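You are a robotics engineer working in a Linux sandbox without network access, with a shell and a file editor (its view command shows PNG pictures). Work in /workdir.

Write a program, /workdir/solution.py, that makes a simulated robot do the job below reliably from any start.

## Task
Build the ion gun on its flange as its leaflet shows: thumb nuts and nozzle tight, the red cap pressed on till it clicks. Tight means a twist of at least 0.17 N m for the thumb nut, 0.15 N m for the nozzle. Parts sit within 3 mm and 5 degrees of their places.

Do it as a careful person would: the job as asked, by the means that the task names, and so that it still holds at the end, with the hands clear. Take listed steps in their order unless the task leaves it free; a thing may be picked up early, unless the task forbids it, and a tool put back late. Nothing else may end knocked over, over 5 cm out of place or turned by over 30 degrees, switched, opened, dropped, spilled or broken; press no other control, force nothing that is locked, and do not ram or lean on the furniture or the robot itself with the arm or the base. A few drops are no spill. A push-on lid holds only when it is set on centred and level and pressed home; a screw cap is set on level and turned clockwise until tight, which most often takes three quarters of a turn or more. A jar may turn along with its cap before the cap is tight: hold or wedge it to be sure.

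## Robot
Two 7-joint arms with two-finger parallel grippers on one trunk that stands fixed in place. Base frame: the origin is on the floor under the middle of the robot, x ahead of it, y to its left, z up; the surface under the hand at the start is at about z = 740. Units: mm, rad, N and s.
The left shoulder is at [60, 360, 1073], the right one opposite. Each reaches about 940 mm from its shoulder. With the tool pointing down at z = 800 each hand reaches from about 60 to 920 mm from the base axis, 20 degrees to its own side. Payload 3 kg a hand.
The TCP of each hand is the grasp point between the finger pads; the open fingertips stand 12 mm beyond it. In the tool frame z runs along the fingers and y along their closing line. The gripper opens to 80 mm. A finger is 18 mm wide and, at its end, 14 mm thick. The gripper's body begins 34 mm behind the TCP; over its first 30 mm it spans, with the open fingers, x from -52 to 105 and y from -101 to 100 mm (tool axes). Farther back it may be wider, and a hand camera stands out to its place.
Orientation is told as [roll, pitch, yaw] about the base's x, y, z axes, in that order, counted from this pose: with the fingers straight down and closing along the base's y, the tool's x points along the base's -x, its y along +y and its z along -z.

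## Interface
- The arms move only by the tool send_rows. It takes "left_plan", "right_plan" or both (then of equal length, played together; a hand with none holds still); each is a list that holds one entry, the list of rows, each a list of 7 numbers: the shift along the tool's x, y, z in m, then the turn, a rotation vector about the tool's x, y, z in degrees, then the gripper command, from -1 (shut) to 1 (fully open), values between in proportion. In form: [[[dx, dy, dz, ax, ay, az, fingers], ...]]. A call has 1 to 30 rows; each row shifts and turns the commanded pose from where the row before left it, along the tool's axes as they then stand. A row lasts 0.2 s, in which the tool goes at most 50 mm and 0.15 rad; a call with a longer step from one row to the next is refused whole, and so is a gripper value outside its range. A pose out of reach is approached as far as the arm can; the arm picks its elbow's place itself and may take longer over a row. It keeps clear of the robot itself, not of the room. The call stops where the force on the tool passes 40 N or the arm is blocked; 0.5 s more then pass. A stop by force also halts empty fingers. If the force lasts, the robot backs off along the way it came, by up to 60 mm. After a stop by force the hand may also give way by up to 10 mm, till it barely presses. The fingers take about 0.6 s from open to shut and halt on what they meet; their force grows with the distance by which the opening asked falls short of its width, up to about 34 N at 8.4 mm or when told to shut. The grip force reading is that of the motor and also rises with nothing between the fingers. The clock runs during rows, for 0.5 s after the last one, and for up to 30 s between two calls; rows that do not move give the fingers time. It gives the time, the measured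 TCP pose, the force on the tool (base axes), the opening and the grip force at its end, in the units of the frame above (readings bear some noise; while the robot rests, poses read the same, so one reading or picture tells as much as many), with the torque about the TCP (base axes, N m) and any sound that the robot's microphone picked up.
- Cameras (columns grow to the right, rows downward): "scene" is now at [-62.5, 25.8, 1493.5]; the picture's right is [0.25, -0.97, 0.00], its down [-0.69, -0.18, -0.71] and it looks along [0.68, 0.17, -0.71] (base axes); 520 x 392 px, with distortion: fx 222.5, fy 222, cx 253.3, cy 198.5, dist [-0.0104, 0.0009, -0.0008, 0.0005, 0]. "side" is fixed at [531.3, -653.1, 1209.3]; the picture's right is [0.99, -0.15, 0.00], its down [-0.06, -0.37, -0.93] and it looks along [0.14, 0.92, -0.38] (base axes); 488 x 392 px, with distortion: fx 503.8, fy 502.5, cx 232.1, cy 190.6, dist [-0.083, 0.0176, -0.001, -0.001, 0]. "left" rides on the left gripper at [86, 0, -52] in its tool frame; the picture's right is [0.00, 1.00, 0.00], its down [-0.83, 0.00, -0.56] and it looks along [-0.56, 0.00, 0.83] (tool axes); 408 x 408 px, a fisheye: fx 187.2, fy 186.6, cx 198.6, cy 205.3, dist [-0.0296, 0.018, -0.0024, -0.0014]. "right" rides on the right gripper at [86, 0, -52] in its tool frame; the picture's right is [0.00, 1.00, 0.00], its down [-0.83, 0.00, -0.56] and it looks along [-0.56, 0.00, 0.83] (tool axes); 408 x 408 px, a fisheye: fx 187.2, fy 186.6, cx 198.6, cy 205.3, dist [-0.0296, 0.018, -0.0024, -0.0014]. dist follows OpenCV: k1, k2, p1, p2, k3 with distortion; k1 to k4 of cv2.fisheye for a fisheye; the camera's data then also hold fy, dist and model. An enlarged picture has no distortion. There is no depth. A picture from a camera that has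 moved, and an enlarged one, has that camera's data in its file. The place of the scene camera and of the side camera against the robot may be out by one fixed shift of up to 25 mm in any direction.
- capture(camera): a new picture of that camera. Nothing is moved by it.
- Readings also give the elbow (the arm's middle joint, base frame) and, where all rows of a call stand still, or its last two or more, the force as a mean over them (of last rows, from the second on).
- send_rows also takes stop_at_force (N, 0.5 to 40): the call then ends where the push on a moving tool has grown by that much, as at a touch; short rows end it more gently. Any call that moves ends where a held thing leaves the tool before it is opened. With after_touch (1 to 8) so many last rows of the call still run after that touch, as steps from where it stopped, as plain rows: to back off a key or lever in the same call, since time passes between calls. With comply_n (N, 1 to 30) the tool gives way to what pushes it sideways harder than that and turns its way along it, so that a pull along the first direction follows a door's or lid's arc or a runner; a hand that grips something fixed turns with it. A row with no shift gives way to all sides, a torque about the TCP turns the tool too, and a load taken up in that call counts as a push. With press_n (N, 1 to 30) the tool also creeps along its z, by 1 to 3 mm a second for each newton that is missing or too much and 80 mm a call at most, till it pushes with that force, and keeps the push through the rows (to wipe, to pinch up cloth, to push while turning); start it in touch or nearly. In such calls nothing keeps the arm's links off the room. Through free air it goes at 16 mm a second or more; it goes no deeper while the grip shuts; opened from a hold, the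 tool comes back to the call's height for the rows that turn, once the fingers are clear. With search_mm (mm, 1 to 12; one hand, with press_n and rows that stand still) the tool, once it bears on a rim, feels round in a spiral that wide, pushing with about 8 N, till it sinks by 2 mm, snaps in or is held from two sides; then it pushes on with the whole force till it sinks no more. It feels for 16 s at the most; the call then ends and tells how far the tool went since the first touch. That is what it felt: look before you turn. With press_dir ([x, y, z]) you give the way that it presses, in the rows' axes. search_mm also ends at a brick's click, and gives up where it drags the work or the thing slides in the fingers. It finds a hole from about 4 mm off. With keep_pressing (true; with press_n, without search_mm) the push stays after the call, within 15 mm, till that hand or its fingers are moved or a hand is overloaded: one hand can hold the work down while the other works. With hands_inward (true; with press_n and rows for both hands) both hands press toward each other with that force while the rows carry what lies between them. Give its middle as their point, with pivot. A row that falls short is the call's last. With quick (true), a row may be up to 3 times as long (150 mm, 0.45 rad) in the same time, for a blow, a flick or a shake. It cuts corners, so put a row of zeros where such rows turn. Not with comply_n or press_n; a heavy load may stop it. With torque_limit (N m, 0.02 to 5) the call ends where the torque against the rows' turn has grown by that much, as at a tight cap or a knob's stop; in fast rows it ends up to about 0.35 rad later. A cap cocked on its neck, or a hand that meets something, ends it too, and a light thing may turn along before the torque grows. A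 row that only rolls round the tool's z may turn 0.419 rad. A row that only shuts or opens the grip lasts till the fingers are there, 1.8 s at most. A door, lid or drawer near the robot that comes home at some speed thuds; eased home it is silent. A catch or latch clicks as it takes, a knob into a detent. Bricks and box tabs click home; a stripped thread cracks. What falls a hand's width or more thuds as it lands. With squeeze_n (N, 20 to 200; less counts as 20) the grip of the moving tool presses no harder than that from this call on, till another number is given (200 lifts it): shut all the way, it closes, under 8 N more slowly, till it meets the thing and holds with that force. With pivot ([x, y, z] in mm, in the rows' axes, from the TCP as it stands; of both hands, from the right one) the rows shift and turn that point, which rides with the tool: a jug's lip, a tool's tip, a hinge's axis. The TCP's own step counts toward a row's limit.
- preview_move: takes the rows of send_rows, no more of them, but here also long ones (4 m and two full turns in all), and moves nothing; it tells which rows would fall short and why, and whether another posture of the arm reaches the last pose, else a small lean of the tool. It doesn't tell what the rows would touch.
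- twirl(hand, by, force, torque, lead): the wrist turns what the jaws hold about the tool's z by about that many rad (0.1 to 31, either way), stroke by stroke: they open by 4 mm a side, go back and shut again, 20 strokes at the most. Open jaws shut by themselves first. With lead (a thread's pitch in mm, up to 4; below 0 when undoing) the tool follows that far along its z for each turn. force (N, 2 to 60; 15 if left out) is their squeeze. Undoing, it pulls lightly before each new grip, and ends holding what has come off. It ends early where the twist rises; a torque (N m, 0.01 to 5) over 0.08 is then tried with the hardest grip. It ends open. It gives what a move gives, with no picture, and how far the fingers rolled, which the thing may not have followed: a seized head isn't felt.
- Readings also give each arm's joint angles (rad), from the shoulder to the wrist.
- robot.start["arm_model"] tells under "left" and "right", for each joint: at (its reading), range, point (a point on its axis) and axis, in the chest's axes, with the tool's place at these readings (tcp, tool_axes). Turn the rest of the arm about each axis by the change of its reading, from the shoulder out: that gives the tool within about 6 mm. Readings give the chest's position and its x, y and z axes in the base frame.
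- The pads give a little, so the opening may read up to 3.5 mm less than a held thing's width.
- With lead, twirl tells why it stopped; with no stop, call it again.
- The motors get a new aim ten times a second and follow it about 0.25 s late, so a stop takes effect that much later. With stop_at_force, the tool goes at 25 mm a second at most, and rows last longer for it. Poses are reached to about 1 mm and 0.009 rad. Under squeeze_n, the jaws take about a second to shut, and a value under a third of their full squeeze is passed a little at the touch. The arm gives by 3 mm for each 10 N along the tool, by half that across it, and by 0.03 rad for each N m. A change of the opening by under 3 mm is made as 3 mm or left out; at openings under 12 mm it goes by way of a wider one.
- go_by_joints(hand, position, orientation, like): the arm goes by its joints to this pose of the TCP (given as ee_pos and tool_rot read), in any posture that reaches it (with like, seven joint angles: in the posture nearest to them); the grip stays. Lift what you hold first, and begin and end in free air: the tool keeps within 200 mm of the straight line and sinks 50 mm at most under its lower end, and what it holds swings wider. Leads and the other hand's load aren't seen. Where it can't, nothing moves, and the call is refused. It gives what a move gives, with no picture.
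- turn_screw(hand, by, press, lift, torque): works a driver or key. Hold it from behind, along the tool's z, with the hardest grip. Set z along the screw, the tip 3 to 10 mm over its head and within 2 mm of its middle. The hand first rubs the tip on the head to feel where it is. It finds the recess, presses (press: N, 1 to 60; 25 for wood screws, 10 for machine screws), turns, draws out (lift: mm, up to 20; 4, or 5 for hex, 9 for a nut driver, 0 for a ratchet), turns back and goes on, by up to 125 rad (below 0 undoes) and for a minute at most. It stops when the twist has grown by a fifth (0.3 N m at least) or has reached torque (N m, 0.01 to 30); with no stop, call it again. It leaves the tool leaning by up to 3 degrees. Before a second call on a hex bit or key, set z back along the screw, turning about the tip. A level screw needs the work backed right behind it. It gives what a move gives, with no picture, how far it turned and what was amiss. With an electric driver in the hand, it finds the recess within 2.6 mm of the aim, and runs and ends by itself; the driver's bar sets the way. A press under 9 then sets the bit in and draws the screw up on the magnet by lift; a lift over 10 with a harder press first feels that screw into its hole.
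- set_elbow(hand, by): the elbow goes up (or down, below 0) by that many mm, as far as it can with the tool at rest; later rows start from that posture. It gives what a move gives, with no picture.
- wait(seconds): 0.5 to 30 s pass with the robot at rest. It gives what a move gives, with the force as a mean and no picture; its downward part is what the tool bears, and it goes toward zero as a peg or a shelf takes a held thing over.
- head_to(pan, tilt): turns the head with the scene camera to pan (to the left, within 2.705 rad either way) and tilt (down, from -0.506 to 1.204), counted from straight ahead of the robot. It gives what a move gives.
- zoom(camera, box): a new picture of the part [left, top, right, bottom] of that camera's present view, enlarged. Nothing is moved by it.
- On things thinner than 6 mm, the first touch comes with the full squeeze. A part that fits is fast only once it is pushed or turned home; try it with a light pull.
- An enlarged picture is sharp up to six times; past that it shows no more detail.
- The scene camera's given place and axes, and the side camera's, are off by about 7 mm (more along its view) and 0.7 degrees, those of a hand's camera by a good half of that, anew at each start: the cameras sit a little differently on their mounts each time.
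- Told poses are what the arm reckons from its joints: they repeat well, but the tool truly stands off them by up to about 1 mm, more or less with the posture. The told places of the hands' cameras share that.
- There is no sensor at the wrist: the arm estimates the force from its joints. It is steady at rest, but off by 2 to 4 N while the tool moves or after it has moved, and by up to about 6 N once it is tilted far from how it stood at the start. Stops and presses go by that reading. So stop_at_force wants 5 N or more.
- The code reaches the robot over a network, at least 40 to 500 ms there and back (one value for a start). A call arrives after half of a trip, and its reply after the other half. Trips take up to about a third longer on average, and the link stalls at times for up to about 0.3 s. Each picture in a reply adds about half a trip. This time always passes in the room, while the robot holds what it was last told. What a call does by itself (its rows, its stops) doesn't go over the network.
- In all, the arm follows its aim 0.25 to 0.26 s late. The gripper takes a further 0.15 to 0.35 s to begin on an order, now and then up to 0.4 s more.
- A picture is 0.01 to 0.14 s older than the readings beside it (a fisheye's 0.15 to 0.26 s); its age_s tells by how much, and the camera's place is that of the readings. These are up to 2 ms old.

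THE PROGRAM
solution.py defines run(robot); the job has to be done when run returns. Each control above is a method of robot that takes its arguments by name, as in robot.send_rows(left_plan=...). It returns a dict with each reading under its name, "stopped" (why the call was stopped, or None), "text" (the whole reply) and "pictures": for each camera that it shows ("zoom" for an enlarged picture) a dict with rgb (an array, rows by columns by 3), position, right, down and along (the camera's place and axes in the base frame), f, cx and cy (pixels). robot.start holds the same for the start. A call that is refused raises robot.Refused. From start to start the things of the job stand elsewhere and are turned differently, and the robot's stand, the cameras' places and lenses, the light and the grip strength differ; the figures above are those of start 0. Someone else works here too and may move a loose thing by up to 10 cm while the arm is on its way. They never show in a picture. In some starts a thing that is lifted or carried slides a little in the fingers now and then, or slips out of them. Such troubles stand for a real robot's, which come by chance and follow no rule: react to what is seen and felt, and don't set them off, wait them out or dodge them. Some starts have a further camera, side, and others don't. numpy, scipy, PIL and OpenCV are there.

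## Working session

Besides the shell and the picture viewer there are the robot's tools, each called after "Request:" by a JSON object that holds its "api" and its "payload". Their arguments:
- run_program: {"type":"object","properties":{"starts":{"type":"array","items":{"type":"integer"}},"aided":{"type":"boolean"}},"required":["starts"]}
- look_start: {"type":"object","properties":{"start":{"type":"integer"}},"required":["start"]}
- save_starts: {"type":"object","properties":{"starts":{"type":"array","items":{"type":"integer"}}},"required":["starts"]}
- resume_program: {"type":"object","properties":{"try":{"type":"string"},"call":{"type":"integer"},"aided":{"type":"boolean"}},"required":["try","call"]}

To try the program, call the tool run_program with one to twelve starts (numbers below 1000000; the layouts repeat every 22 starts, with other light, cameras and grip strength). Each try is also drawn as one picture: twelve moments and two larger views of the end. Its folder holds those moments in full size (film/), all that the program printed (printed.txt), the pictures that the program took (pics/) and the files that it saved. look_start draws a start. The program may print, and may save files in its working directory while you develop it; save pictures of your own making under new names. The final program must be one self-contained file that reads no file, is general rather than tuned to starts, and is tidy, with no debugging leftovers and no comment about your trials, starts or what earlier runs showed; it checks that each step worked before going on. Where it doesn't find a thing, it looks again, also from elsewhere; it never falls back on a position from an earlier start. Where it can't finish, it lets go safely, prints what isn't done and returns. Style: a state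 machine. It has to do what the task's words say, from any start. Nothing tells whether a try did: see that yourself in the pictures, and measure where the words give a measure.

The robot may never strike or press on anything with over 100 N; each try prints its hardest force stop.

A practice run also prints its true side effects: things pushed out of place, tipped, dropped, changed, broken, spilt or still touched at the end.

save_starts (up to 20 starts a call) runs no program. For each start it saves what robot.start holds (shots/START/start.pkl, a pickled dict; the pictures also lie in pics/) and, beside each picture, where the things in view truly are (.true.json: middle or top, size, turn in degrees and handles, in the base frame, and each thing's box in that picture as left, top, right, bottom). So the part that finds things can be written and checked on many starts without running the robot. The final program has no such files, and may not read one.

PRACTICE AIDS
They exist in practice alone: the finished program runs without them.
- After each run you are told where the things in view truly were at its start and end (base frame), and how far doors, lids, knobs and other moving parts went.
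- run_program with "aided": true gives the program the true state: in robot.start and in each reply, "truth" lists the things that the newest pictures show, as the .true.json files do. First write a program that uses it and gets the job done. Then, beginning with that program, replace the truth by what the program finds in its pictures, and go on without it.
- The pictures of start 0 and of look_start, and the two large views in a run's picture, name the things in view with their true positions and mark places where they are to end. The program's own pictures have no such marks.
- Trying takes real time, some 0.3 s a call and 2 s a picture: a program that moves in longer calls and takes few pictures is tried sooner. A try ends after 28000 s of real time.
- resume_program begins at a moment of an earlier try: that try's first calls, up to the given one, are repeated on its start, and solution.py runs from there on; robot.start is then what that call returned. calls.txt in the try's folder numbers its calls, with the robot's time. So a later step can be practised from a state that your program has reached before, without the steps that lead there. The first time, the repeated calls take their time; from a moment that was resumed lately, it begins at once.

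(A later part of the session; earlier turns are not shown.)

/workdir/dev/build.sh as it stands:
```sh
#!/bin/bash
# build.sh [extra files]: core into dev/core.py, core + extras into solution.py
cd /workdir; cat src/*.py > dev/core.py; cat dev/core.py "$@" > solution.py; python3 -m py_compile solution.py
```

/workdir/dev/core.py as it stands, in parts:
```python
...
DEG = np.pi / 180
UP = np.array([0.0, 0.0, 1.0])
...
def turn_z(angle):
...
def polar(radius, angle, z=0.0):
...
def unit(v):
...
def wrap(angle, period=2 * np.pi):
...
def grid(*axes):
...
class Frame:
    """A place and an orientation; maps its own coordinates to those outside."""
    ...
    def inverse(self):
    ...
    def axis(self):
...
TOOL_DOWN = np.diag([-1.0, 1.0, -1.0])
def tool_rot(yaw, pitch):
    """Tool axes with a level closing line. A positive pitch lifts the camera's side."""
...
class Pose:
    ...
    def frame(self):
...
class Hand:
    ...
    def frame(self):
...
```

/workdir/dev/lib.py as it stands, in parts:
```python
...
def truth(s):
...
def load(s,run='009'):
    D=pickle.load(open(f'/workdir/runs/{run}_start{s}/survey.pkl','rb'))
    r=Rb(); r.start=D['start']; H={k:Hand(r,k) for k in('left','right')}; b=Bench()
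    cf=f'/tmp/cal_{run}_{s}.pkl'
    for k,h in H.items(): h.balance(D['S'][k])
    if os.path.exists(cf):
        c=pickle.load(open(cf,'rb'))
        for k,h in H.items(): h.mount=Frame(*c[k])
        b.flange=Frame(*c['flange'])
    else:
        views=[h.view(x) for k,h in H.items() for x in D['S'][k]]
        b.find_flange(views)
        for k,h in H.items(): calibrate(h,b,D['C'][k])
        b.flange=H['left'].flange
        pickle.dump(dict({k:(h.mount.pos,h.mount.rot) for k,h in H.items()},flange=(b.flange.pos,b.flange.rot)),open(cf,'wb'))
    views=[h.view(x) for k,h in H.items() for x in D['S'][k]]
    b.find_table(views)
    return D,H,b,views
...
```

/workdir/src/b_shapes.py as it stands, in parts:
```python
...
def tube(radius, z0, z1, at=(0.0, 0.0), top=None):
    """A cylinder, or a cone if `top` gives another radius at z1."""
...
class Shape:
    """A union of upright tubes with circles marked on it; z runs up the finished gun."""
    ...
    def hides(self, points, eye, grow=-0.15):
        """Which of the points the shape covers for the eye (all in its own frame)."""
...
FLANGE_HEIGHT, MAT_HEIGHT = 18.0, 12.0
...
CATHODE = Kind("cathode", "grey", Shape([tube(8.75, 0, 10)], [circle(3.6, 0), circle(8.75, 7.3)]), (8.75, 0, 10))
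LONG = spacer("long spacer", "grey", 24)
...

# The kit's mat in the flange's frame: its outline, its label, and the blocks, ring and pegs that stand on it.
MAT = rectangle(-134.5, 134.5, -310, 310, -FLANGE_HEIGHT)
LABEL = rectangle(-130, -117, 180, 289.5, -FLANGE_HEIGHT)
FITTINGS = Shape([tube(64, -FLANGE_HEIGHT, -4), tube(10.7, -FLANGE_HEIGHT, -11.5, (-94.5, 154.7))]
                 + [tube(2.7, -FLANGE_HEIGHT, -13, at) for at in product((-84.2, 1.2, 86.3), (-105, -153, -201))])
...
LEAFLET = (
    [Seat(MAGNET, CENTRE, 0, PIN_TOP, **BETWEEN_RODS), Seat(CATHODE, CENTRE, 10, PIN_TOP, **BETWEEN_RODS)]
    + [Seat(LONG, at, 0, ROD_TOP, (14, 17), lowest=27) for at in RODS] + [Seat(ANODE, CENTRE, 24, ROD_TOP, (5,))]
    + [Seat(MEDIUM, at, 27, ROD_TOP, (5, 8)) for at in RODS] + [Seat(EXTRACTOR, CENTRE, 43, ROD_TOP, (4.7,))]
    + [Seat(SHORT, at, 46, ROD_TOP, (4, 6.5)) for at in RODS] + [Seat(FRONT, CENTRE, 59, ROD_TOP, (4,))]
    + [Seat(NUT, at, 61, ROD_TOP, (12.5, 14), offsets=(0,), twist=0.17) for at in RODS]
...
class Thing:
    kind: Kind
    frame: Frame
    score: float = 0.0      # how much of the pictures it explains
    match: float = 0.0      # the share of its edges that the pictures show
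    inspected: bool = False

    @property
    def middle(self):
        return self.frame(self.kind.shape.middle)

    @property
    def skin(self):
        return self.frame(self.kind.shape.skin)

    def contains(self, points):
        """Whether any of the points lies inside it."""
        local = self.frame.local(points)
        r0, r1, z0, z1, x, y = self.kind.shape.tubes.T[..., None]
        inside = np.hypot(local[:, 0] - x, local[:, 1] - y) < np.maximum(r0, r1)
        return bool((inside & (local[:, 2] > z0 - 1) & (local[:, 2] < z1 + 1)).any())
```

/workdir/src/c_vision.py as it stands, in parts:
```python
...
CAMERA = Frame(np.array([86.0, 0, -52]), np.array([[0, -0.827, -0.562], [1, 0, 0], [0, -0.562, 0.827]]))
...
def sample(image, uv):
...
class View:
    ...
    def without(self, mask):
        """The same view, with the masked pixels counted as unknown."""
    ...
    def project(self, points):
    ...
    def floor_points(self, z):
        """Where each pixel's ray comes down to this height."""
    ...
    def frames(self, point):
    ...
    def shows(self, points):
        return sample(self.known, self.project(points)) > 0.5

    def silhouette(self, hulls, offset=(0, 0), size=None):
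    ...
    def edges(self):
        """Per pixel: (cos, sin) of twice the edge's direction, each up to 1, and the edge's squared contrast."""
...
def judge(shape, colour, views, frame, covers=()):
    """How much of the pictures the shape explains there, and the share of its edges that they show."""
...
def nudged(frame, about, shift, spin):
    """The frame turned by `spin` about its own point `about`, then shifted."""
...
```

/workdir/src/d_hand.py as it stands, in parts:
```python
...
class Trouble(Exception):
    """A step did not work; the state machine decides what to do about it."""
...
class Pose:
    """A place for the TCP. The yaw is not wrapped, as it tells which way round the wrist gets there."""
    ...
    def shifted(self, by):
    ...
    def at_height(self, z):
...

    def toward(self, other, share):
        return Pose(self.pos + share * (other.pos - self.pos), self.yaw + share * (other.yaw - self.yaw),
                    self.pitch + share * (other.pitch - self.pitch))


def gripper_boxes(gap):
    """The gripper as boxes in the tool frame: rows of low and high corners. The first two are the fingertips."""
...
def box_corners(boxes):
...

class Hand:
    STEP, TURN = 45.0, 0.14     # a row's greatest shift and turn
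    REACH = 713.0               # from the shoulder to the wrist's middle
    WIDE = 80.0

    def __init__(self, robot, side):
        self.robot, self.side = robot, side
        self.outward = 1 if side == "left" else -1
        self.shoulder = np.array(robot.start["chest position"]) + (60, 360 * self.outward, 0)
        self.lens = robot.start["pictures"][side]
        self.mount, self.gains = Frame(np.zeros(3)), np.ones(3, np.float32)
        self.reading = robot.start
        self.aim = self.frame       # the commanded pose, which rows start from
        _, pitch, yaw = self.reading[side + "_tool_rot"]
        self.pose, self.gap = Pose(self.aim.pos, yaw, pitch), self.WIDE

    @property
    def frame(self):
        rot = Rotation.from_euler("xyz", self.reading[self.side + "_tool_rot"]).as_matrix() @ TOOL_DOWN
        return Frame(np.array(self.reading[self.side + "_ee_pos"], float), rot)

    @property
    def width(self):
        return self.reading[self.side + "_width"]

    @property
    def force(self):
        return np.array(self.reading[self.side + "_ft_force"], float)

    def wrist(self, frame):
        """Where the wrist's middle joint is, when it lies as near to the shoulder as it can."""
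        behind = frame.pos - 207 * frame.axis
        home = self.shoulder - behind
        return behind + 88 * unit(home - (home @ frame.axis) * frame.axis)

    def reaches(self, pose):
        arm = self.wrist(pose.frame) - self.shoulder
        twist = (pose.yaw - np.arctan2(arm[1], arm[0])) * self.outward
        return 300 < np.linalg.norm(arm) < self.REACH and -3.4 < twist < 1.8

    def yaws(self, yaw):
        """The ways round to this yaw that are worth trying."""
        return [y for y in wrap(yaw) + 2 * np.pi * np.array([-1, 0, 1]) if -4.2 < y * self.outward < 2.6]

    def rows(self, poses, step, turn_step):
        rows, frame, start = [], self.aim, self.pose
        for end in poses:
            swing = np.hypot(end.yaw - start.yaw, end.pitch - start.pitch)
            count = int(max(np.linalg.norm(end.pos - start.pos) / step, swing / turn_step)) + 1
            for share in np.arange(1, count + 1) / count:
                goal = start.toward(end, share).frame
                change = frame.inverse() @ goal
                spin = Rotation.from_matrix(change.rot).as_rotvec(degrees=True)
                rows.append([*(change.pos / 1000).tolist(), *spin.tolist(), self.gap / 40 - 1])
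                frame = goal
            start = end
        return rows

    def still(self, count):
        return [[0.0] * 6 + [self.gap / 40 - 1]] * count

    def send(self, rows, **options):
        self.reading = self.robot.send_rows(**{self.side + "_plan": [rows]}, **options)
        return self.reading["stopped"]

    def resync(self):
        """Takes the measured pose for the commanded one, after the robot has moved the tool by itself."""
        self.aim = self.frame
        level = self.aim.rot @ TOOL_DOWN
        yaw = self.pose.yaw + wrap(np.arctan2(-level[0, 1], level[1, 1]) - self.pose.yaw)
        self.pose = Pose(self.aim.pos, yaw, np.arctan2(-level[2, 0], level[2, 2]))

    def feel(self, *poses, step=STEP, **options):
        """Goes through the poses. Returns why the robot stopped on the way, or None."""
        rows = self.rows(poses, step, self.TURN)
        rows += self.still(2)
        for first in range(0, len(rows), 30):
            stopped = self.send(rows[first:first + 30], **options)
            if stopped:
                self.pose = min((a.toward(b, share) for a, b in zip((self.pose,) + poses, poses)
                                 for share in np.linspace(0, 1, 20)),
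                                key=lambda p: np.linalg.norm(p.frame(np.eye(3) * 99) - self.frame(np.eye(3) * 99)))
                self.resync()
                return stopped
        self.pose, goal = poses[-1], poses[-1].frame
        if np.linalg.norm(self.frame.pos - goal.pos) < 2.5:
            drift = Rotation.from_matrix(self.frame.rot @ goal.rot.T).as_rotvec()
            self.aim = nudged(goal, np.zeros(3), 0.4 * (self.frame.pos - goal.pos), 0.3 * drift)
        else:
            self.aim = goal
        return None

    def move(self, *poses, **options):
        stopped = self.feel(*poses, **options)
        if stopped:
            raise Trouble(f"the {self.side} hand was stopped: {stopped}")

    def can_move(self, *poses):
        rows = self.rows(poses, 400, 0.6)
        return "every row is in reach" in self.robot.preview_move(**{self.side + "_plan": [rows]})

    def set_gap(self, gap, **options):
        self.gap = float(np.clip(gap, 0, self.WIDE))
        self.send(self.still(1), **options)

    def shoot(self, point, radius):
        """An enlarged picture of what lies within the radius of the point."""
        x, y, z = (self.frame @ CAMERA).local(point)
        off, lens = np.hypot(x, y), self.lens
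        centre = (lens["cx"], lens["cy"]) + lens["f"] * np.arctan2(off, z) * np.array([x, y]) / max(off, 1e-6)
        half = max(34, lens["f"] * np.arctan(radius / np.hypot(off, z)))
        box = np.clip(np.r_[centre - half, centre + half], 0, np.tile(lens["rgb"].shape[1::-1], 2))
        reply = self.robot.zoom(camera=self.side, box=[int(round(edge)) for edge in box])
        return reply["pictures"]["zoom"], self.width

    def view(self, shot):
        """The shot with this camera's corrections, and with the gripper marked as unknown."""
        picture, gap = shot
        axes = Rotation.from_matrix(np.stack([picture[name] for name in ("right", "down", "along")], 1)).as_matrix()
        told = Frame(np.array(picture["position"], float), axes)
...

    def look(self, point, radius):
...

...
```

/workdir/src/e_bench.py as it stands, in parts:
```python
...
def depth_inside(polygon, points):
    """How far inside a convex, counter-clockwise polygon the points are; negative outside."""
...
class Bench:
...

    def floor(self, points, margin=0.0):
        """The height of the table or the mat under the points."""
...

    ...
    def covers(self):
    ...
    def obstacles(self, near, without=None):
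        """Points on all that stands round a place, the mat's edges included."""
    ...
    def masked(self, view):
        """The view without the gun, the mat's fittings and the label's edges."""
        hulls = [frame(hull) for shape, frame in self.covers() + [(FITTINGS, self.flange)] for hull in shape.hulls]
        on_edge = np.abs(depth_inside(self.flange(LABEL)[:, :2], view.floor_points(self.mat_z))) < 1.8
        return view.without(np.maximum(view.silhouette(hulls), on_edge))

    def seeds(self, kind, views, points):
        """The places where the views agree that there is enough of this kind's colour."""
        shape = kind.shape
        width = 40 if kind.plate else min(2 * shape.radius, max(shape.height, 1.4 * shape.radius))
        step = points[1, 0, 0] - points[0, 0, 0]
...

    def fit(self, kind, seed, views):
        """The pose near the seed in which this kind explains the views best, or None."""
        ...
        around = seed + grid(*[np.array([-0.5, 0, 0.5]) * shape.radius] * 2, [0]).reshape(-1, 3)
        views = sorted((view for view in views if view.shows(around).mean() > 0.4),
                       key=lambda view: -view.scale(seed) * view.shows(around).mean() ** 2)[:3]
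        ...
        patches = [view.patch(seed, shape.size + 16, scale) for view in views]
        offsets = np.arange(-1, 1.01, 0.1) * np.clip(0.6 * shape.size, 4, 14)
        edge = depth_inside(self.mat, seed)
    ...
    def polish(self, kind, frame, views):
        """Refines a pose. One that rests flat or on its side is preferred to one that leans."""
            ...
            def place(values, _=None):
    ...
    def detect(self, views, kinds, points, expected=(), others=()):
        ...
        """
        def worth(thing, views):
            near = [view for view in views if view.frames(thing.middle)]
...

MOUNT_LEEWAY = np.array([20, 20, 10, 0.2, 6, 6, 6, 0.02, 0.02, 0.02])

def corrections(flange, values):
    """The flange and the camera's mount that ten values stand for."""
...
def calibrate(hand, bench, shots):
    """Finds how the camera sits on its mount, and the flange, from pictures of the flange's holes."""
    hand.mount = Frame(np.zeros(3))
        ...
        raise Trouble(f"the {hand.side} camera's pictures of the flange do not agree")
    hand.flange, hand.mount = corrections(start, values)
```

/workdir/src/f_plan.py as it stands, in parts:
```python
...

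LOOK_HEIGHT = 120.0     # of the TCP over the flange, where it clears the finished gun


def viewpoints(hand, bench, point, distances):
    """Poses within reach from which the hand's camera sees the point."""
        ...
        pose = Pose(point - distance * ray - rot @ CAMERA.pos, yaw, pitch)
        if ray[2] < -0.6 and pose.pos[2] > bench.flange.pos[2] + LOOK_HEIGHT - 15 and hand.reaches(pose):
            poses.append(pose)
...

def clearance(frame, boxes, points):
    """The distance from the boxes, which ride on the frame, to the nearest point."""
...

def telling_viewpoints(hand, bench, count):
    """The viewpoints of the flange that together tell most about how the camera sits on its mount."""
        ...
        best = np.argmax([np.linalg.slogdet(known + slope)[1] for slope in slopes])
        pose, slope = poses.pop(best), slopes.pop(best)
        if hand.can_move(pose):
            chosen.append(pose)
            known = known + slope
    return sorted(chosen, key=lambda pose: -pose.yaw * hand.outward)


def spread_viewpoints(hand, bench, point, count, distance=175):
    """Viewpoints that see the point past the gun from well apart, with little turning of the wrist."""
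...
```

```bash
cd /workdir && python3 - <<'EOF'
p='src/e_bench.py'; s=open(p).read()
s=s.replace('''        """The view without the gun, the mat's fittings and the label's edges."""
        hulls = [frame(hull) for shape, frame in self.covers() + [(FITTINGS, self.flange)] for hull in shape.hulls]
        on_edge = np.abs(depth_inside(self.flange(LABEL)[:, :2], view.floor_points(self.mat_z))) < 1.8
        return view.without(np.maximum(view.silhouette(hulls), on_edge))
''','''        """The view without the gun and the mat's fittings."""
        return view.without(view.silhouette([frame(hull) for shape, frame in self.covers() + [(FITTINGS, self.flange)]
                                             for hull in shape.hulls]))

    def wary_of_label(self, view):
        """The view without the label's outline, and with little trust in its lettering."""
        depth = depth_inside(self.flange(LABEL)[:, :2], view.floor_points(self.mat_z))
        return view.without(np.where(np.abs(depth) < 1.5, 0.9, 0.7 * (depth > 0)))
''')
s=s.replace("width = 40 if kind.plate","width = 56 if kind.plate").replace("np.clip(0.6 * shape.size, 4, 14)","np.clip(0.6 * shape.size, 4, 18)")
s=s.replace("views = sorted((view for view in views if view.shows(around).mean() > 0.4),","views = sorted((view for view in views if view.shows(around).mean() > 0.3),")
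a=s.index('        def worth(thing, views):'); b=s.index('MOUNT_LEEWAY = ')
s=s[:a]+'''        def worth(thing):
            near = [view for view in views if view.frames(thing.middle)]
            return judge(thing.kind.shape, thing.kind.colour, near, thing.frame)[0] if near else 0

        def explain(thing):
            hulls = [thing.frame(hull) for hull in thing.kind.shape.hulls]
            for k, view in enumerate(views):
                mask = cv2.dilate(view.silhouette(hulls), np.ones((5, 5), np.uint8))
                views[k], seeding[k] = view.without(mask), seeding[k].without(mask)

        def take_best(trials, least_match):
            trials = [(worth(trial), trial) for trial in trials if trial and trial.match > least_match]
            for score, trial in sorted(trials, key=lambda item: -item[0]):
                inside = trial.middle + 0.6 * (trial.skin - trial.middle)
                if trial.score > 22 and worth(trial) > max(0.5 * score, 8) \\
                        and not any(thing.contains(inside) for thing in things):
                    things.append(trial)
                    explain(trial)

        views, things = [self.masked(view) for view in views], []
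        seeding = [view.without(depth_inside(self.table, view.floor_points(self.table_z)) < 2) for view in views]
        views = [self.wary_of_label(view) for view in views]
        for other in others:
            explain(other)
        take_best([self.polish(thing.kind, thing.frame, views) for thing in expected], 0.75)
        for group in ([kind for kind in kinds if kind.plate], [kind for kind in kinds if not kind.plate]):
            take_best([self.fit(kind, seed, views) for kind in group for seed in self.seeds(kind, seeding, points)], 0.4)
        return things


'''+s[b:]
open(p,'w').write(s)
p='src/c_vision.py'; s=open(p).read()
s=s.replace("return sample(self.known, self.project(points)) > 0.5","return sample(self.known, self.project(points)) > 0.2")
open(p,'w').write(s)
EOF
dev/build.sh && cd dev && export OMP_NUM_THREADS=1 OPENBLAS_NUM_THREADS=1 && (python3 t_det.py 1 2 6 7 8 10 > /tmp/a.txt 2>&1 & python3 t_det.py 12 15 17 18 19 > /tmp/b.txt 2>&1; wait); cat /tmp/a.txt /tmp/b.txt | grep -v ' ok ' | cut -c1-130; grep -h anode /tmp/a.txt /tmp/b.txt
```

```text
start 1 time 28.1 {}
  nozzle          [616. -12. 765.] tilt   90 sc    99 m 0.61 
start 2 time 30.2 {}
  nozzle          [543. -35. 754.] tilt   86 sc    91 m 0.60 
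start 6 time 27.5 {'cathode': 3, 'long spacer': 1}
  nozzle          [610. -70. 765.] tilt   90 sc   145 m 0.66 
  thumb nut       [ 844. -336.  750.] tilt  180 sc   145 m 0.77 
  cathode         [603.  16. 758.] tilt  180 sc    89 m 0.81 WRONG long spacer [-1.5 -0.   6. ] tilt 0
  cathode         [ 574. -139.  761.] tilt  172 sc    81 m 0.81 WRONG long spacer [-0.4 -0.4  3.4] tilt 0
start 7 time 27.9 {}
  nozzle          [537. 211. 754.] tilt   90 sc   104 m 0.52 
start 8 time 28.5 {}
  nozzle          [554.  21. 753.] tilt   90 sc   123 m 0.58 
  red cap         [612. 304. 760.] tilt    8 sc    40 m 0.87 
start 10 time 25.9 {'cathode': 2, 'long spacer': 2}
  nozzle          [ 503. -286.  753.] tilt  100 sc   118 m 0.67 
  cathode         [ 604. -142.  757.] tilt  180 sc   101 m 0.86 WRONG long spacer [-1.8 -1.4  6.9] tilt 0
  red cap         [661.  63. 759.] tilt  180 sc    81 m 0.81 
start 12 time 34.3 {}
  red cap         [775. 374. 761.] tilt  180 sc    81 m 0.78 
  nozzle          [623. 286. 767.] tilt   90 sc    86 m 0.62 
start 15 time 26.8 {}
  thumb nut       [ 647. -121.  761.] tilt   14 sc   139 m 0.95 
  nozzle          [588. 202. 766.] tilt   90 sc   108 m 0.60 
start 17 time 32.0 {}
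  nozzle          [ 548. -129.  753.] tilt   90 sc   142 m 0.56 
start 18 time 32.8 {}
  nozzle          [596. 239. 758.] tilt  169 sc   123 m 0.63 
  red cap         [693. 288. 760.] tilt  180 sc    86 m 0.82 
start 19 time 27.3 {'cathode': 2, 'long spacer': 2}
  nozzle          [694. 346. 765.] tilt   90 sc   116 m 0.59 
  cathode         [565.  11. 747.] tilt  176 sc    84 m 0.82 WRONG long spacer [-0.1 -0.   4.7] tilt 0
  anode plate     [533. 359. 755.] tilt   13 sc   492 m 0.92 ok  [-7.   5.4 -0.2] tilt 16
  anode plate     [549. 405. 758.] tilt   12 sc   655 m 0.92 ok  [-7.8  6.8 -2.2] tilt 15
  anode plate     [655. 412. 759.] tilt   18 sc   625 m 0.92 ok  [ 7.4  1.9 -1.3] tilt 20
```

```bash
cd /workdir && python3 - <<'EOF'
p='src/d_hand.py'; s=open(p).read()
a=s.index('class Hand:'); b=s.index('    def shoot(')
s=s[:a]+'''class Hand:
    STEP, TURN = 45.0, 0.14     # a row's greatest shift and turn
    REACH = 708.0               # from the shoulder to the wrist's middle
    WIDE = 80.0

    def __init__(self, robot, side):
        self.robot, self.side = robot, side
        self.outward = 1 if side == "left" else -1
        self.shoulder = np.array(robot.start["chest position"]) + (60, 360 * self.outward, 0)
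        self.rest = Pose(np.array([480.0, 480.0 * self.outward, 1050.0]))
        self.lens = robot.start["pictures"][side]
        self.mount, self.gains = Frame(np.zeros(3)), np.ones(3, np.float32)
        self.reading, self.pose, self.gap = robot.start, self.rest, self.WIDE
        self.resync()

    @property
    def frame(self):
        rot = Rotation.from_euler("xyz", self.reading[self.side + "_tool_rot"]).as_matrix() @ TOOL_DOWN
        return Frame(np.array(self.reading[self.side + "_ee_pos"], float), rot)

    @property
    def width(self):
        return self.reading[self.side + "_width"]

    @property
    def force(self):
        return np.array(self.reading[self.side + "_ft_force"], float)

    def strain(self, pose):
        """0 for a pose that the arm reaches with ease, 1 at the end of its reach or of the wrist's roll."""
        frame = pose.frame
        behind = frame.pos - 207 * frame.axis
        home = (self.shoulder - behind) @ frame.rot
        arm = behind + 88 * frame.rot[:, :2] @ unit(home[:2]) - self.shoulder
        twist = pose.yaw - np.arctan2(arm[1], arm[0])
        twist = (twist + wrap(np.arctan2(home[1], home[0]) - twist)) * self.outward
        stretch = np.linalg.norm(arm)
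        return max(0, 1 + (stretch - self.REACH) / 80, 1 + (300 - stretch) / 80, abs(twist + 0.8) - 1.55)

    def yaws(self, yaw):
        """The ways round to this yaw that are worth trying."""
        return [y for y in wrap(yaw) + 2 * np.pi * np.array([-1, 0, 1]) if -4.2 < y * self.outward < 2.6]

    def rows(self, poses, step, turn_step):
        rows, frame, start = [], self.aim, self.pose
        for end in poses:
            swing = np.hypot(end.yaw - start.yaw, end.pitch - start.pitch)
            count = int(max(np.linalg.norm(end.pos - start.pos) / step, swing / turn_step)) + 1
            for share in np.arange(1, count + 1) / count:
                goal = start.toward(end, share).frame
                change = frame.inverse() @ goal
                spin = Rotation.from_matrix(change.rot).as_rotvec(degrees=True)
                rows.append([*(change.pos / 1000).tolist(), *spin.tolist(), self.gap / 40 - 1])
                frame = goal
            start = end
        return rows

    def still(self, count):
        return [[0.0] * 6 + [self.gap / 40 - 1]] * count

    def send(self, rows, **options):
        self.reading = self.robot.send_rows(**{self.side + "_plan": [rows]}, **options)
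        return self.reading["stopped"]

    def resync(self):
        """Takes the measured pose for the commanded one, after the robot has moved the tool by itself."""
        self.aim = self.frame       # the commanded pose, which rows start from
        level = self.aim.rot @ TOOL_DOWN
        roll = self.reading[self.side + "_joint angles"][6] * self.outward
        arm = self.aim.pos - self.shoulder
        near = roll + np.arctan2(arm[1], arm[0])
        yaw = near + wrap(np.arctan2(-level[0, 1], level[1, 1]) - near)
        self.pose = Pose(self.aim.pos, yaw, np.arctan2(-level[2, 0], level[2, 2]))

    def feel(self, *poses, step=STEP, **options):
        """Goes through the poses. Returns why the robot stopped on the way, or None."""
        rows = self.rows(poses, step, self.TURN) + self.still(2)
        for first in range(0, len(rows), 30):
            stopped = self.send(rows[first:first + 30], **options)
            if stopped:
                self.resync()
                return stopped
        self.pose, goal = poses[-1], poses[-1].frame
        miss = self.frame.pos - goal.pos
        drift = Rotation.from_matrix(self.frame.rot @ goal.rot.T).as_rotvec()
        if np.linalg.norm(miss) > 8 or np.linalg.norm(drift) > 0.08:
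            self.resync()
            return "it fell short"
        self.aim = nudged(goal, np.zeros(3), 0.4 * miss, 0.3 * drift) if np.linalg.norm(miss) < 2 else goal
        return None

    def move(self, *poses, **options):
        stopped = self.feel(*poses, **options)
        if stopped:
            raise Trouble(f"the {self.side} hand was stopped: {stopped}")

    def can_move(self, *poses):
        rows = self.rows(poses, 400, 0.9)
        try:
            return "every row is in reach" in self.robot.preview_move(**{self.side + "_plan": [rows]})
        except self.robot.Refused:
            return False

    def route(self, goal, height, *onward):
        """Poses that lead to the goal at no less than this height, and let the hand go on from there; or None."""
        up, over = (pose.at_height(max(pose.pos[2], height)) for pose in (self.pose, goal))
        easy = Pose(np.array([600.0, 220.0 * self.outward, height + 30]), (self.pose.yaw + goal.yaw) / 2)
        for path in ([up, over, goal], [up, easy, over, goal]):
            path = [b for a, b in zip([self.pose] + path, path) if b.apart(a) > 0.01] or [goal]
            if self.can_move(*path, *onward):
                return path
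        return None

    def travel(self, goal, height):
        path = self.route(goal, height)
        if not path:
            raise Trouble(f"the {self.side} hand finds no way to its goal")
        self.move(*path)

    def park(self, height):
        if self.pose.apart(self.rest) < 1:
            return
        path = self.route(self.rest, height)
        if not path or self.feel(*path):
            self.feel(self.pose.at_height(max(self.pose.pos[2], height + 60)))
            self.reading = self.robot.go_by_joints(hand=self.side, position=self.rest.pos.tolist(),
                                                   orientation=[0, 0, 0], like=[0, -0.2, 0, 2.3, 0, 1.1, 0])
            self.resync()

    def set_gap(self, gap, **options):
        self.gap = float(np.clip(gap, 0, self.WIDE))
        self.send(self.still(1), **options)

'''+s[b:]
s=s.replace('''    def toward(self, other, share):''','''    def apart(self, other):
        return np.linalg.norm(self.pos - other.pos) + 100 * np.hypot(self.yaw - other.yaw, self.pitch - other.pitch)

    def toward(self, other, share):''')
open(p,'w').write(s)

p='src/e_bench.py'; s=open(p).read()
s=s.replace("    hand.flange, hand.mount = corrections(start, values)\n","    flange, hand.mount = corrections(start, values)\n    return flange\n")
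s=s.replace('"""Finds how the camera sits on its mount, and the flange, from pictures of the flange\'s holes."""','"""Finds how the camera sits on its mount from pictures of the flange\'s holes. Returns the flange\'s frame."""')
s=s.replace('''    def floor(self, points, margin=0.0):''','''    @property
    def travel_z(self):
        """A height for the TCP at which a held part clears the finished gun."""
        return self.flange.pos[2] + 145

    def floor(self, points, margin=0.0):''')
open(p,'w').write(s)

p='src/f_plan.py'; s=open(p).read()
s=s.replace("and hand.reaches(pose):","and hand.strain(pose) < 0.9:")
a=s.index('def clearance('); b=s.index('def telling_viewpoints')
s=s[:a]+s[b:]
s=s.replace('''LOOK_HEIGHT = 120.0     # of the TCP over the flange, where it clears the finished gun
''','''LOOK_HEIGHT = 115.0     # of the TCP over the flange, where the empty hand clears the finished gun
''').replace("LOOK_HEIGHT - 15","LOOK_HEIGHT")
s=s.replace('''        pose, slope = poses.pop(best), slopes.pop(best)
        if hand.can_move(pose):
            chosen.append(pose)
            known = known + slope
''','''        chosen.append(poses.pop(best))
        known = known + slopes.pop(best)
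''')
a=s.index('def spread_viewpoints')
s=s[:a]+'''def spread_views(hand, bench, point, radius, count, distance=175):
    """Views of the point, past the gun and from well apart, with little turning of the wrist."""
    poses = [pose for pose in viewpoints(hand, bench, point, (distance, 1.35 * distance))
             if np.linalg.norm((point - bench.flange.pos)[:2]) < 60
             or not GUN.hides(bench.flange.local(point[None]), bench.flange.local(pose.frame(CAMERA.pos)))[0]]
    rays = np.array([point - pose.frame(CAMERA.pos) for pose in poses]).reshape(-1, 3)
    yaws = np.array([pose.yaw for pose in poses])
    merit = -np.array([0.2 * abs(pose.pitch) + 0.2 * hand.strain(pose) for pose in poses])
    merit -= np.linalg.norm(rays, axis=1) / 400 + np.abs(unit(rays)[:, 2] + 0.8)
    views, apart = [], np.full(len(poses), 0.75)
    for _ in range(min(len(poses), count + 8)):
        best = np.argmax(merit + apart - 0.15 * np.abs(yaws - hand.pose.yaw))
        merit[best] = -np.inf
        path = hand.route(poses[best], bench.flange.pos[2] + LOOK_HEIGHT)
        if path:
            hand.move(*path)
            views.append(hand.look(point, radius))
            apart = np.minimum(apart, np.linalg.norm(unit(rays) - unit(rays[best]), axis=1))
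        else:
            merit -= 0.5 * (np.abs(yaws - yaws[best]) < 0.3)
        if len(views) == count:
            break
    return views


def clearance(frame, boxes, points):
    """The distance from the boxes, which ride on the frame, to the nearest point; 30 at the most."""
    local = frame.local(points)
    local = local[((local > boxes[:, :3].min(0) - 30) & (local < boxes[:, 3:].max(0) + 30)).all(1)][:, None]
    beyond = np.maximum(boxes[:, :3] - local, local - boxes[:, 3:]).astype(np.float32)
    return float((np.linalg.norm(np.maximum(beyond, 0), axis=2) + np.minimum(beyond.max(2), 0)).min(initial=30))


def room(bench, pose, gap, points, own=None, lifts=(0, 12)):
    """How clear of the points the hand stays as it comes down to the pose; 0 if it meets the floor or `own`."""
    frame, boxes = pose.frame, gripper_boxes(gap)
    corners = frame(box_corners(boxes).reshape(-1, 3))
    if (corners[:, 2] - bench.floor(corners)).min() < 0.9 or (own is not None and clearance(frame, boxes, own) < 0.7):
        return 0.0
    points = points[points[:, 2] > corners[:, 2].min() - 6]
    return min(clearance(frame.shifted(lift * UP), boxes, points) for lift in lifts)


def pinch(point, yaw, pitch, tip, offset=0.0):
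    """The pose with the pads' middle `offset` past the point and their lowest corner at the height `tip`."""
    middle = np.r_[point[:2], tip + 9 * (np.cos(pitch) + abs(np.sin(pitch)))] + polar(offset, yaw)
    return Pose(middle - 3 * tool_rot(yaw, pitch)[:, 2], yaw, pitch)


def squared(kind, held):
    """A part's frame in the tool once the fingers have shut on its sides."""
    middle = kind.shape.middle
    return nudged(held, middle, -held(middle) * (0, 1, 0), np.cross(held.axis, unit(held.axis * (1, 0, 1))))


def upright_pitch(held):
    return float(np.arctan2(held.axis[0], -held.axis[2]))


def upright_at(held, foot, yaw):
    """The pose that holds the part upright with its foot at this place."""
    pitch = upright_pitch(held)
    return Pose(foot - tool_rot(yaw, pitch) @ held.pos, yaw, pitch)


@dataclass(eq=False)
class Plan:
    """How to take a thing, and where to bring it: to its seat, or to a free spot if it has none."""
    hand: Hand
    thing: Thing
    take: Pose
    held: Frame         # the thing in the tool's frame
    width: float        # of the thing between the fingers
    gap: float          # to which the fingers open round it
    cost: float
    put: Pose = None
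    seat: Seat = None


ENOUGH_ROOM, SLACKS = 1.2, (9.0, 5.0)
PITCHES = np.array([-33, -22, -10, 0, 15, 32, 48]) * DEG


def tight(clear):
    return 6 / max(clear, 0.1)


def roomy_gap(bench, pose, width, points, own):
    """The opening with which the hand best gets round a thing, and the cost of that; (None, inf) if it can't."""
    for slack in SLACKS:
        clear = room(bench, pose, width + slack, points, own)
        if clear > ENOUGH_ROOM:
            return width + slack, tight(clear) + 0.6 * (SLACKS[0] - slack)
    return None, np.inf


def fitting_plans(hands, bench, thing, seat):
    """The ways to bring an upright part straight to its seat, best first."""
    kind, plans = thing.kind, []
    if thing.frame.tilt > 7 * DEG:
        return plans
    width, own = 2 * kind.grip[0], thing.skin
    around, gun = bench.obstacles(thing.middle, thing), bench.obstacles(bench.flange.pos, thing)
    for rank, (tip, pitch, offset) in enumerate(product(seat.tips, np.array(seat.pitches) * DEG, seat.offsets)):
        if len(plans) > 60 and rank >= len(seat.offsets) * len(seat.pitches):
            break
        grip = pinch(np.zeros(3), 0, pitch, tip, offset).frame.inverse()
        foot = bench.flange(np.r_[seat.at, max(seat.home, seat.lowest - tip)])
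        takes, puts = [], []
        for step in range(24):
            for hand in hands:
                for yaw in hand.yaws(bench.flange.heading + step * 15 * DEG):
                    put = upright_at(grip, foot, yaw)
                    strain = max(hand.strain(put), hand.strain(put.at_height(bench.travel_z)))
                    if strain < 1:
                        puts.append((hand, step, put, strain))
                for yaw in hand.yaws(thing.frame.heading * kind.plate + step * 15 * DEG):
                    lean = np.arctan2(thing.frame.axis @ polar(1, yaw), thing.frame.axis[2])
                    middle = tool_rot(yaw, pitch + lean) @ grip(kind.shape.middle)
                    take = Pose(thing.middle - middle, yaw, pitch + lean)
                    if hand.strain(take) < 1:
                        takes.append((hand, step, take, hand.strain(take)))
        at_seat = {step: room(bench, put, width + 5, gun, lifts=range(0, 90, 10)) for _, step, put, _ in puts}
        at_thing = {step: roomy_gap(bench, take, width, around, own) for _, step, take, _ in takes}
        for hand, step, take, strain in takes:
            gap, cost = at_thing[step]
            ends = [(tight(at_seat[end]) + 2 * far + 0.3 * abs(put.yaw - take.yaw), put) for other, end, put, far in puts
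                    if other is hand and at_seat[end] > ENOUGH_ROOM and not (kind.plate and (end - step) % 8)]
            if gap and ends:
                more, put = min(ends, key=lambda end: end[0])
                cost += more + 2 * strain + 0.25 * rank + 0.3 * abs(offset) + hand.pose.apart(take) / 500
                plans.append(Plan(hand, thing, take, squared(kind, take.frame.inverse() @ thing.frame), width, gap,
                                  cost, put, seat))
    return sorted(plans, key=lambda plan: plan.cost)


def setting_down(kind, held):
    """The pitch at which to set a held part down, and how much work that leaves.

    The part is stood upright if the wrist gets near enough to that, else laid on its side,
    from where the next hold stands it up.
    """
    upright = upright_pitch(held)
    goals = [(upright, 0), (upright + np.pi, 0 if kind.either_way else 24), (upright + np.pi / 2, 12),
             (upright - np.pi / 2, 12)]
    options = []
    for goal, work in goals[:1] if kind.plate else goals:
        pitch = np.clip(wrap(goal), PITCHES[0], PITCHES[-1])
        short = abs(wrap(goal) - pitch) / DEG
        options.append((work + (short / 7) ** 2 + abs(pitch) + 100 * (short > 18), pitch))
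    return min(options)[::-1]


def holds(hands, bench, thing):
    """The ways to take a thing in order to set it down better, without regard to what stands round it."""
    kind, frame = thing.kind, thing.frame
    radius, bottom, top = kind.grip
    band = frame(np.outer(np.linspace(bottom, top, 21), UP))
    lying = np.arctan2(frame.axis[1], frame.axis[0])
    standing = abs(wrap(frame.tilt, np.pi)) < 7 * DEG
    ways = [(yaw, False) for yaw in (np.arange(24) * 15 * DEG if standing else (lying, lying + np.pi))]
    if abs(frame.tilt - np.pi / 2) < 20 * DEG:
        ways += [(lying + np.pi / 2, True), (lying - np.pi / 2, True)]
    floor = bench.floor(thing.middle[None])[0]
    plans = []
    for (yaw, by_ends), pitch, offset, tip in product(ways, PITCHES, (0, 3, -3, 6, -6), np.arange(-10.5, 24, 2.5)):
        if floor + tip < bench.table_z + 1:
            continue
        take = pinch(thing.middle if by_ends else band[10], yaw, pitch, floor + tip, offset)
        held = take.frame.inverse() @ frame
        if by_ends:
            x, _, z = held(kind.shape.middle)
            contact = 8 * (abs(x) < 6 and -3 < z < 9) - 0.4 * abs(offset)
            width, (put_pitch, work) = kind.shape.height, (pitch, 15 + abs(pitch))
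        else:
            x, _, z = take.frame.local(band).T
            contact = ((np.abs(x) < 8.2) & (z > -5.2) & (z < 11.2)).mean() * (top - bottom)
            if contact < 4.5:
                continue
            width, held = 2 * radius, squared(kind, held)
            put_pitch, work = setting_down(kind, held)
        rot = tool_rot(0, put_pitch)
        lowest = (held(kind.shape.corners) @ rot[2]).min()
        drop = max(0.4, 1.6 + lowest - (box_corners(gripper_boxes(width)) @ rot[2]).min())
        if contact < 4.5 or drop > 7 or work > 100:
            continue
        put = Pose(np.r_[-(rot @ held(kind.shape.middle))[:2], drop - lowest], 0, put_pitch)
        cost = work + 0.7 * drop + 0.8 * max(0, 9 - contact) + abs(pitch) + 0.1 * abs(offset)
        for hand in hands:
            for pose in (Pose(take.pos, way, pitch) for way in hand.yaws(yaw)):
                if hand.strain(pose) < 1:
                    more = 2 * hand.strain(pose) + hand.pose.apart(pose) / 500
                    plans.append(Plan(hand, thing, pose, held, width, 0, cost + more, put))
    return sorted(plans, key=lambda plan: plan.cost)


def free_spots(hands, bench, thing):
    """Places on the mat where a thing can be set down and taken to the gun from, best first."""
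    spots = bench.flange(grid(np.arange(-120, 121, 12), np.arange(-300, 301, 12), [-FLANGE_HEIGHT]).reshape(-1, 3))
    points = np.vstack([bench.flange(FITTINGS.skin)] + [other.skin for other in bench.loose if other is not thing])
    free = np.minimum(cKDTree(points[:, :2]).query(spots[:, :2])[0], depth_inside(bench.mat, spots) - 5)
    free -= thing.kind.shape.size
    good = (free > 6) & (np.linalg.norm(spots - bench.flange.pos, axis=1) > 130)
    fitters = [hand for hand in hands if hand.strain(Pose(bench.flange.pos + 100 * UP)) < 0.9] or hands
    costs = [150 / free + 6 * min(hand.strain(Pose(spot + 20 * UP)) for hand in fitters) ** 2 + spot[0] / 100
             + np.linalg.norm(spot - thing.middle) / 300 for spot, free in zip(spots[good], free[good])]
    chosen = []
    for spot in spots[good][np.argsort(costs)]:
        if all(np.linalg.norm(spot - other) > 35 for other in chosen):
            chosen.append(spot)
    return chosen[:12]


def place_for(plan, put, bench, spots):
    """Where over the spots the plan's hand can let go; `put` is that pose for a spot at the origin."""
    for spot in spots:
        points, options = bench.obstacles(spot, plan.thing), []
        for yaw in np.arange(-210, 121, 30) * DEG * plan.hand.outward:
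            pose = Pose(spot + turn_z(yaw) @ put.pos, yaw, put.pitch)
            strain = max(plan.hand.strain(pose), plan.hand.strain(pose.at_height(bench.travel_z)))
            if strain < 0.9 and (clear := room(bench, pose, plan.width + 14, points)) > 4:
                options.append((3 * tight(clear) + 3 * strain + 0.3 * abs(yaw - plan.take.yaw), pose))
        if options:
            return min(options, key=lambda option: option[0])[1]
    return None


def moving_plans(hands, bench, thing):
    """The ways to bring a thing to a free spot and stand it better there, best first."""
    around, own, spots = bench.obstacles(thing.middle, thing), thing.skin, free_spots(hands, bench, thing)
    plans = []
    for plan in holds(hands, bench, thing):
        if len(plans) > 5 and plan.cost > sorted(other.cost for other in plans)[5]:
            break
        plan.gap, cost = roomy_gap(bench, plan.take, plan.width, around, own)
        plan.cost += cost
        if plan.gap:
            plans.append(plan)
    for plan in sorted(plans, key=lambda plan: plan.cost):
        plan.put = place_for(plan, plan.put, bench, spots)
        if plan.put:
            yield plan


'''
open(p,'w').write(s)
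p='src/b_shapes.py'; s=open(p).read()
s=s.replace('''# The kit's mat''','''GUN = Shape([tube(58, -FLANGE_HEIGHT, 85)])      # the room that the finished gun takes up

# The kit's mat''')
open(p,'w').write(s)
EOF
sed -i "s/for k,h in H.items(): calibrate(h,b,D\['C'\]\[k\])/F={k:calibrate(h,b,D['C'][k]) for k,h in H.items()}/; s/b.flange=H\['left'\].flange/b.flange=F['left']/" dev/lib.py
cat > dev/t_plan.py <<'EOF'
from lib import *
for s in map(int,sys.argv[1:]):
    D,H,b,views=load(s); tr=truth(s); hands=list(H.values())
    b.loose=[Thing(KN[n],Frame(p,R),sc,m) for n,p,R,sc,m in pickle.load(open(f'/tmp/things{s}.pkl','rb'))]
    for t in b.loose:
        for x in tr:
            if x['name']=='long spacer' and t.kind is CATHODE and np.linalg.norm(x['centre']-t.middle)<9: t.kind=LONG; t.frame=Frame(np.array(x['centre'])-12*UP)
    print('start',s,b.flange.pos); t00=time.process_time()
    for seat in LEAFLET:
        t=max((t for t in b.loose if t.kind is seat.kind),key=lambda t:t.score); log=f'{t.kind.name:15s}{b.flange.local(t.middle)[:2].round()} t{t.frame.tilt/DEG:.0f} '
        for n in range(5):
            P=fitting_plans(hands,b,t,seat)
            if P: p=P[0]; log+=f'FIT {p.hand.side[0]} y{p.take.yaw/DEG:.0f}>{p.put.yaw/DEG:.0f} p{p.put.pitch/DEG:.0f} c{p.cost:.1f}'; break
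            p=next(moving_plans(hands,b,t),None)
            if not p: log+='STUCK'; break
            f=p.put.frame@p.held; lean=wrap(f.tilt,np.pi/2); f=nudged(f,t.kind.shape.middle,np.zeros(3),lean*unit(np.cross(f.axis,UP)))
            if t.kind.either_way and f.axis[2]<-.9: f=Frame(f.pos)
            drop=(p.put.frame@p.held)(t.kind.shape.corners)[:,2].min()-b.mat_z
            t.frame=f.shifted((b.mat_z-f(t.kind.shape.corners)[:,2].min())*UP)
            log+=f'mv {p.hand.side[0]} {"E" if abs(p.held.axis[1])>.5 else ""}p{p.take.pitch/DEG:.0f}>{p.put.pitch/DEG:.0f} r{lean/DEG:.0f} d{drop:.1f} c{p.cost:.0f} t{t.frame.tilt/DEG:.0f}{b.flange.local(t.middle)[:2].round()} | '
        if 'mv' in log or 'STUCK' in log or len(sys.argv)==2: print(' ',log)
        b.loose.remove(t); b.built.append(Thing(seat.kind,b.flange@Frame(np.r_[seat.at,seat.home])))
    print(' time',round(time.process_time()-t00))
EOF
dev/build.sh && cd dev && OMP_NUM_THREADS=1 python3 t_plan.py 1
```

```text
start 1 [699.66 118.27 769.84]
  ring magnet    [-66. 156.] t0 FIT l y0>-54 p-8 c4.1
  cathode        [-107.  -13.] t0 FIT l y0>-54 p-8 c4.1
  long spacer    [  90. -188.] t0 mv r p-22>-22 r0 d0.4 c3 t0[-72. 108.] | FIT l y0>6 p0 c2.9
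  long spacer    [-17. 155.] t0 FIT l y-30>-24 p0 c3.0
  long spacer    [-144.  -86.] t0 FIT l y0>6 p0 c5.7
  anode plate    [-143.  255.] t13 mv l p0>13 r0 d0.4 c5 t0[-48. 228.] | FIT l y7>6 p0 c2.1
  medium spacer  [-86. -75.] t0 FIT l y-105>-144 p0 c3.0
  medium spacer  [ 152. -175.] t0 STUCK
  medium spacer  [-143.   82.] t0 mv l p0>0 r0 d0.4 c3 t0[-48. 228.] | FIT l y-75>-84 p0 c2.4
  extractor plate[ 64. 245.] t0 FIT l y7>6 p0 c2.0
  short spacer   [  21. -394.] t0 mv r p0>0 r0 d0.4 c1 t0[ -36. -132.] | FIT l y-45>-39 p0 c3.3
  short spacer   [-118. -276.] t0 FIT l y-15>-24 p0 c4.3
  short spacer   [ -48. -261.] t0 FIT r y15>21 p0 c3.9
  front plate    [ 59. 125.] t0 FIT l y5>6 p0 c2.2
  thumb nut      [  54. -355.] t0 STUCK
  thumb nut      [ -23. -324.] t0 STUCK
  thumb nut      [ 131. -218.] t0 STUCK
  aperture insert[  1. 330.] t172 STUCK
  nozzle         [ -96. -122.] t90 mv l p0>-0 r0 d0.4 c14 t90[ 12. 192.] | mv l p-33>48 r9 d0.4 c6 t0[ 12. 192.] | FIT l y0>6 p0 c3.3
  red cap        [-148.   14.] t0 FIT l y0>6 p-30 c7.0
 time 72
```

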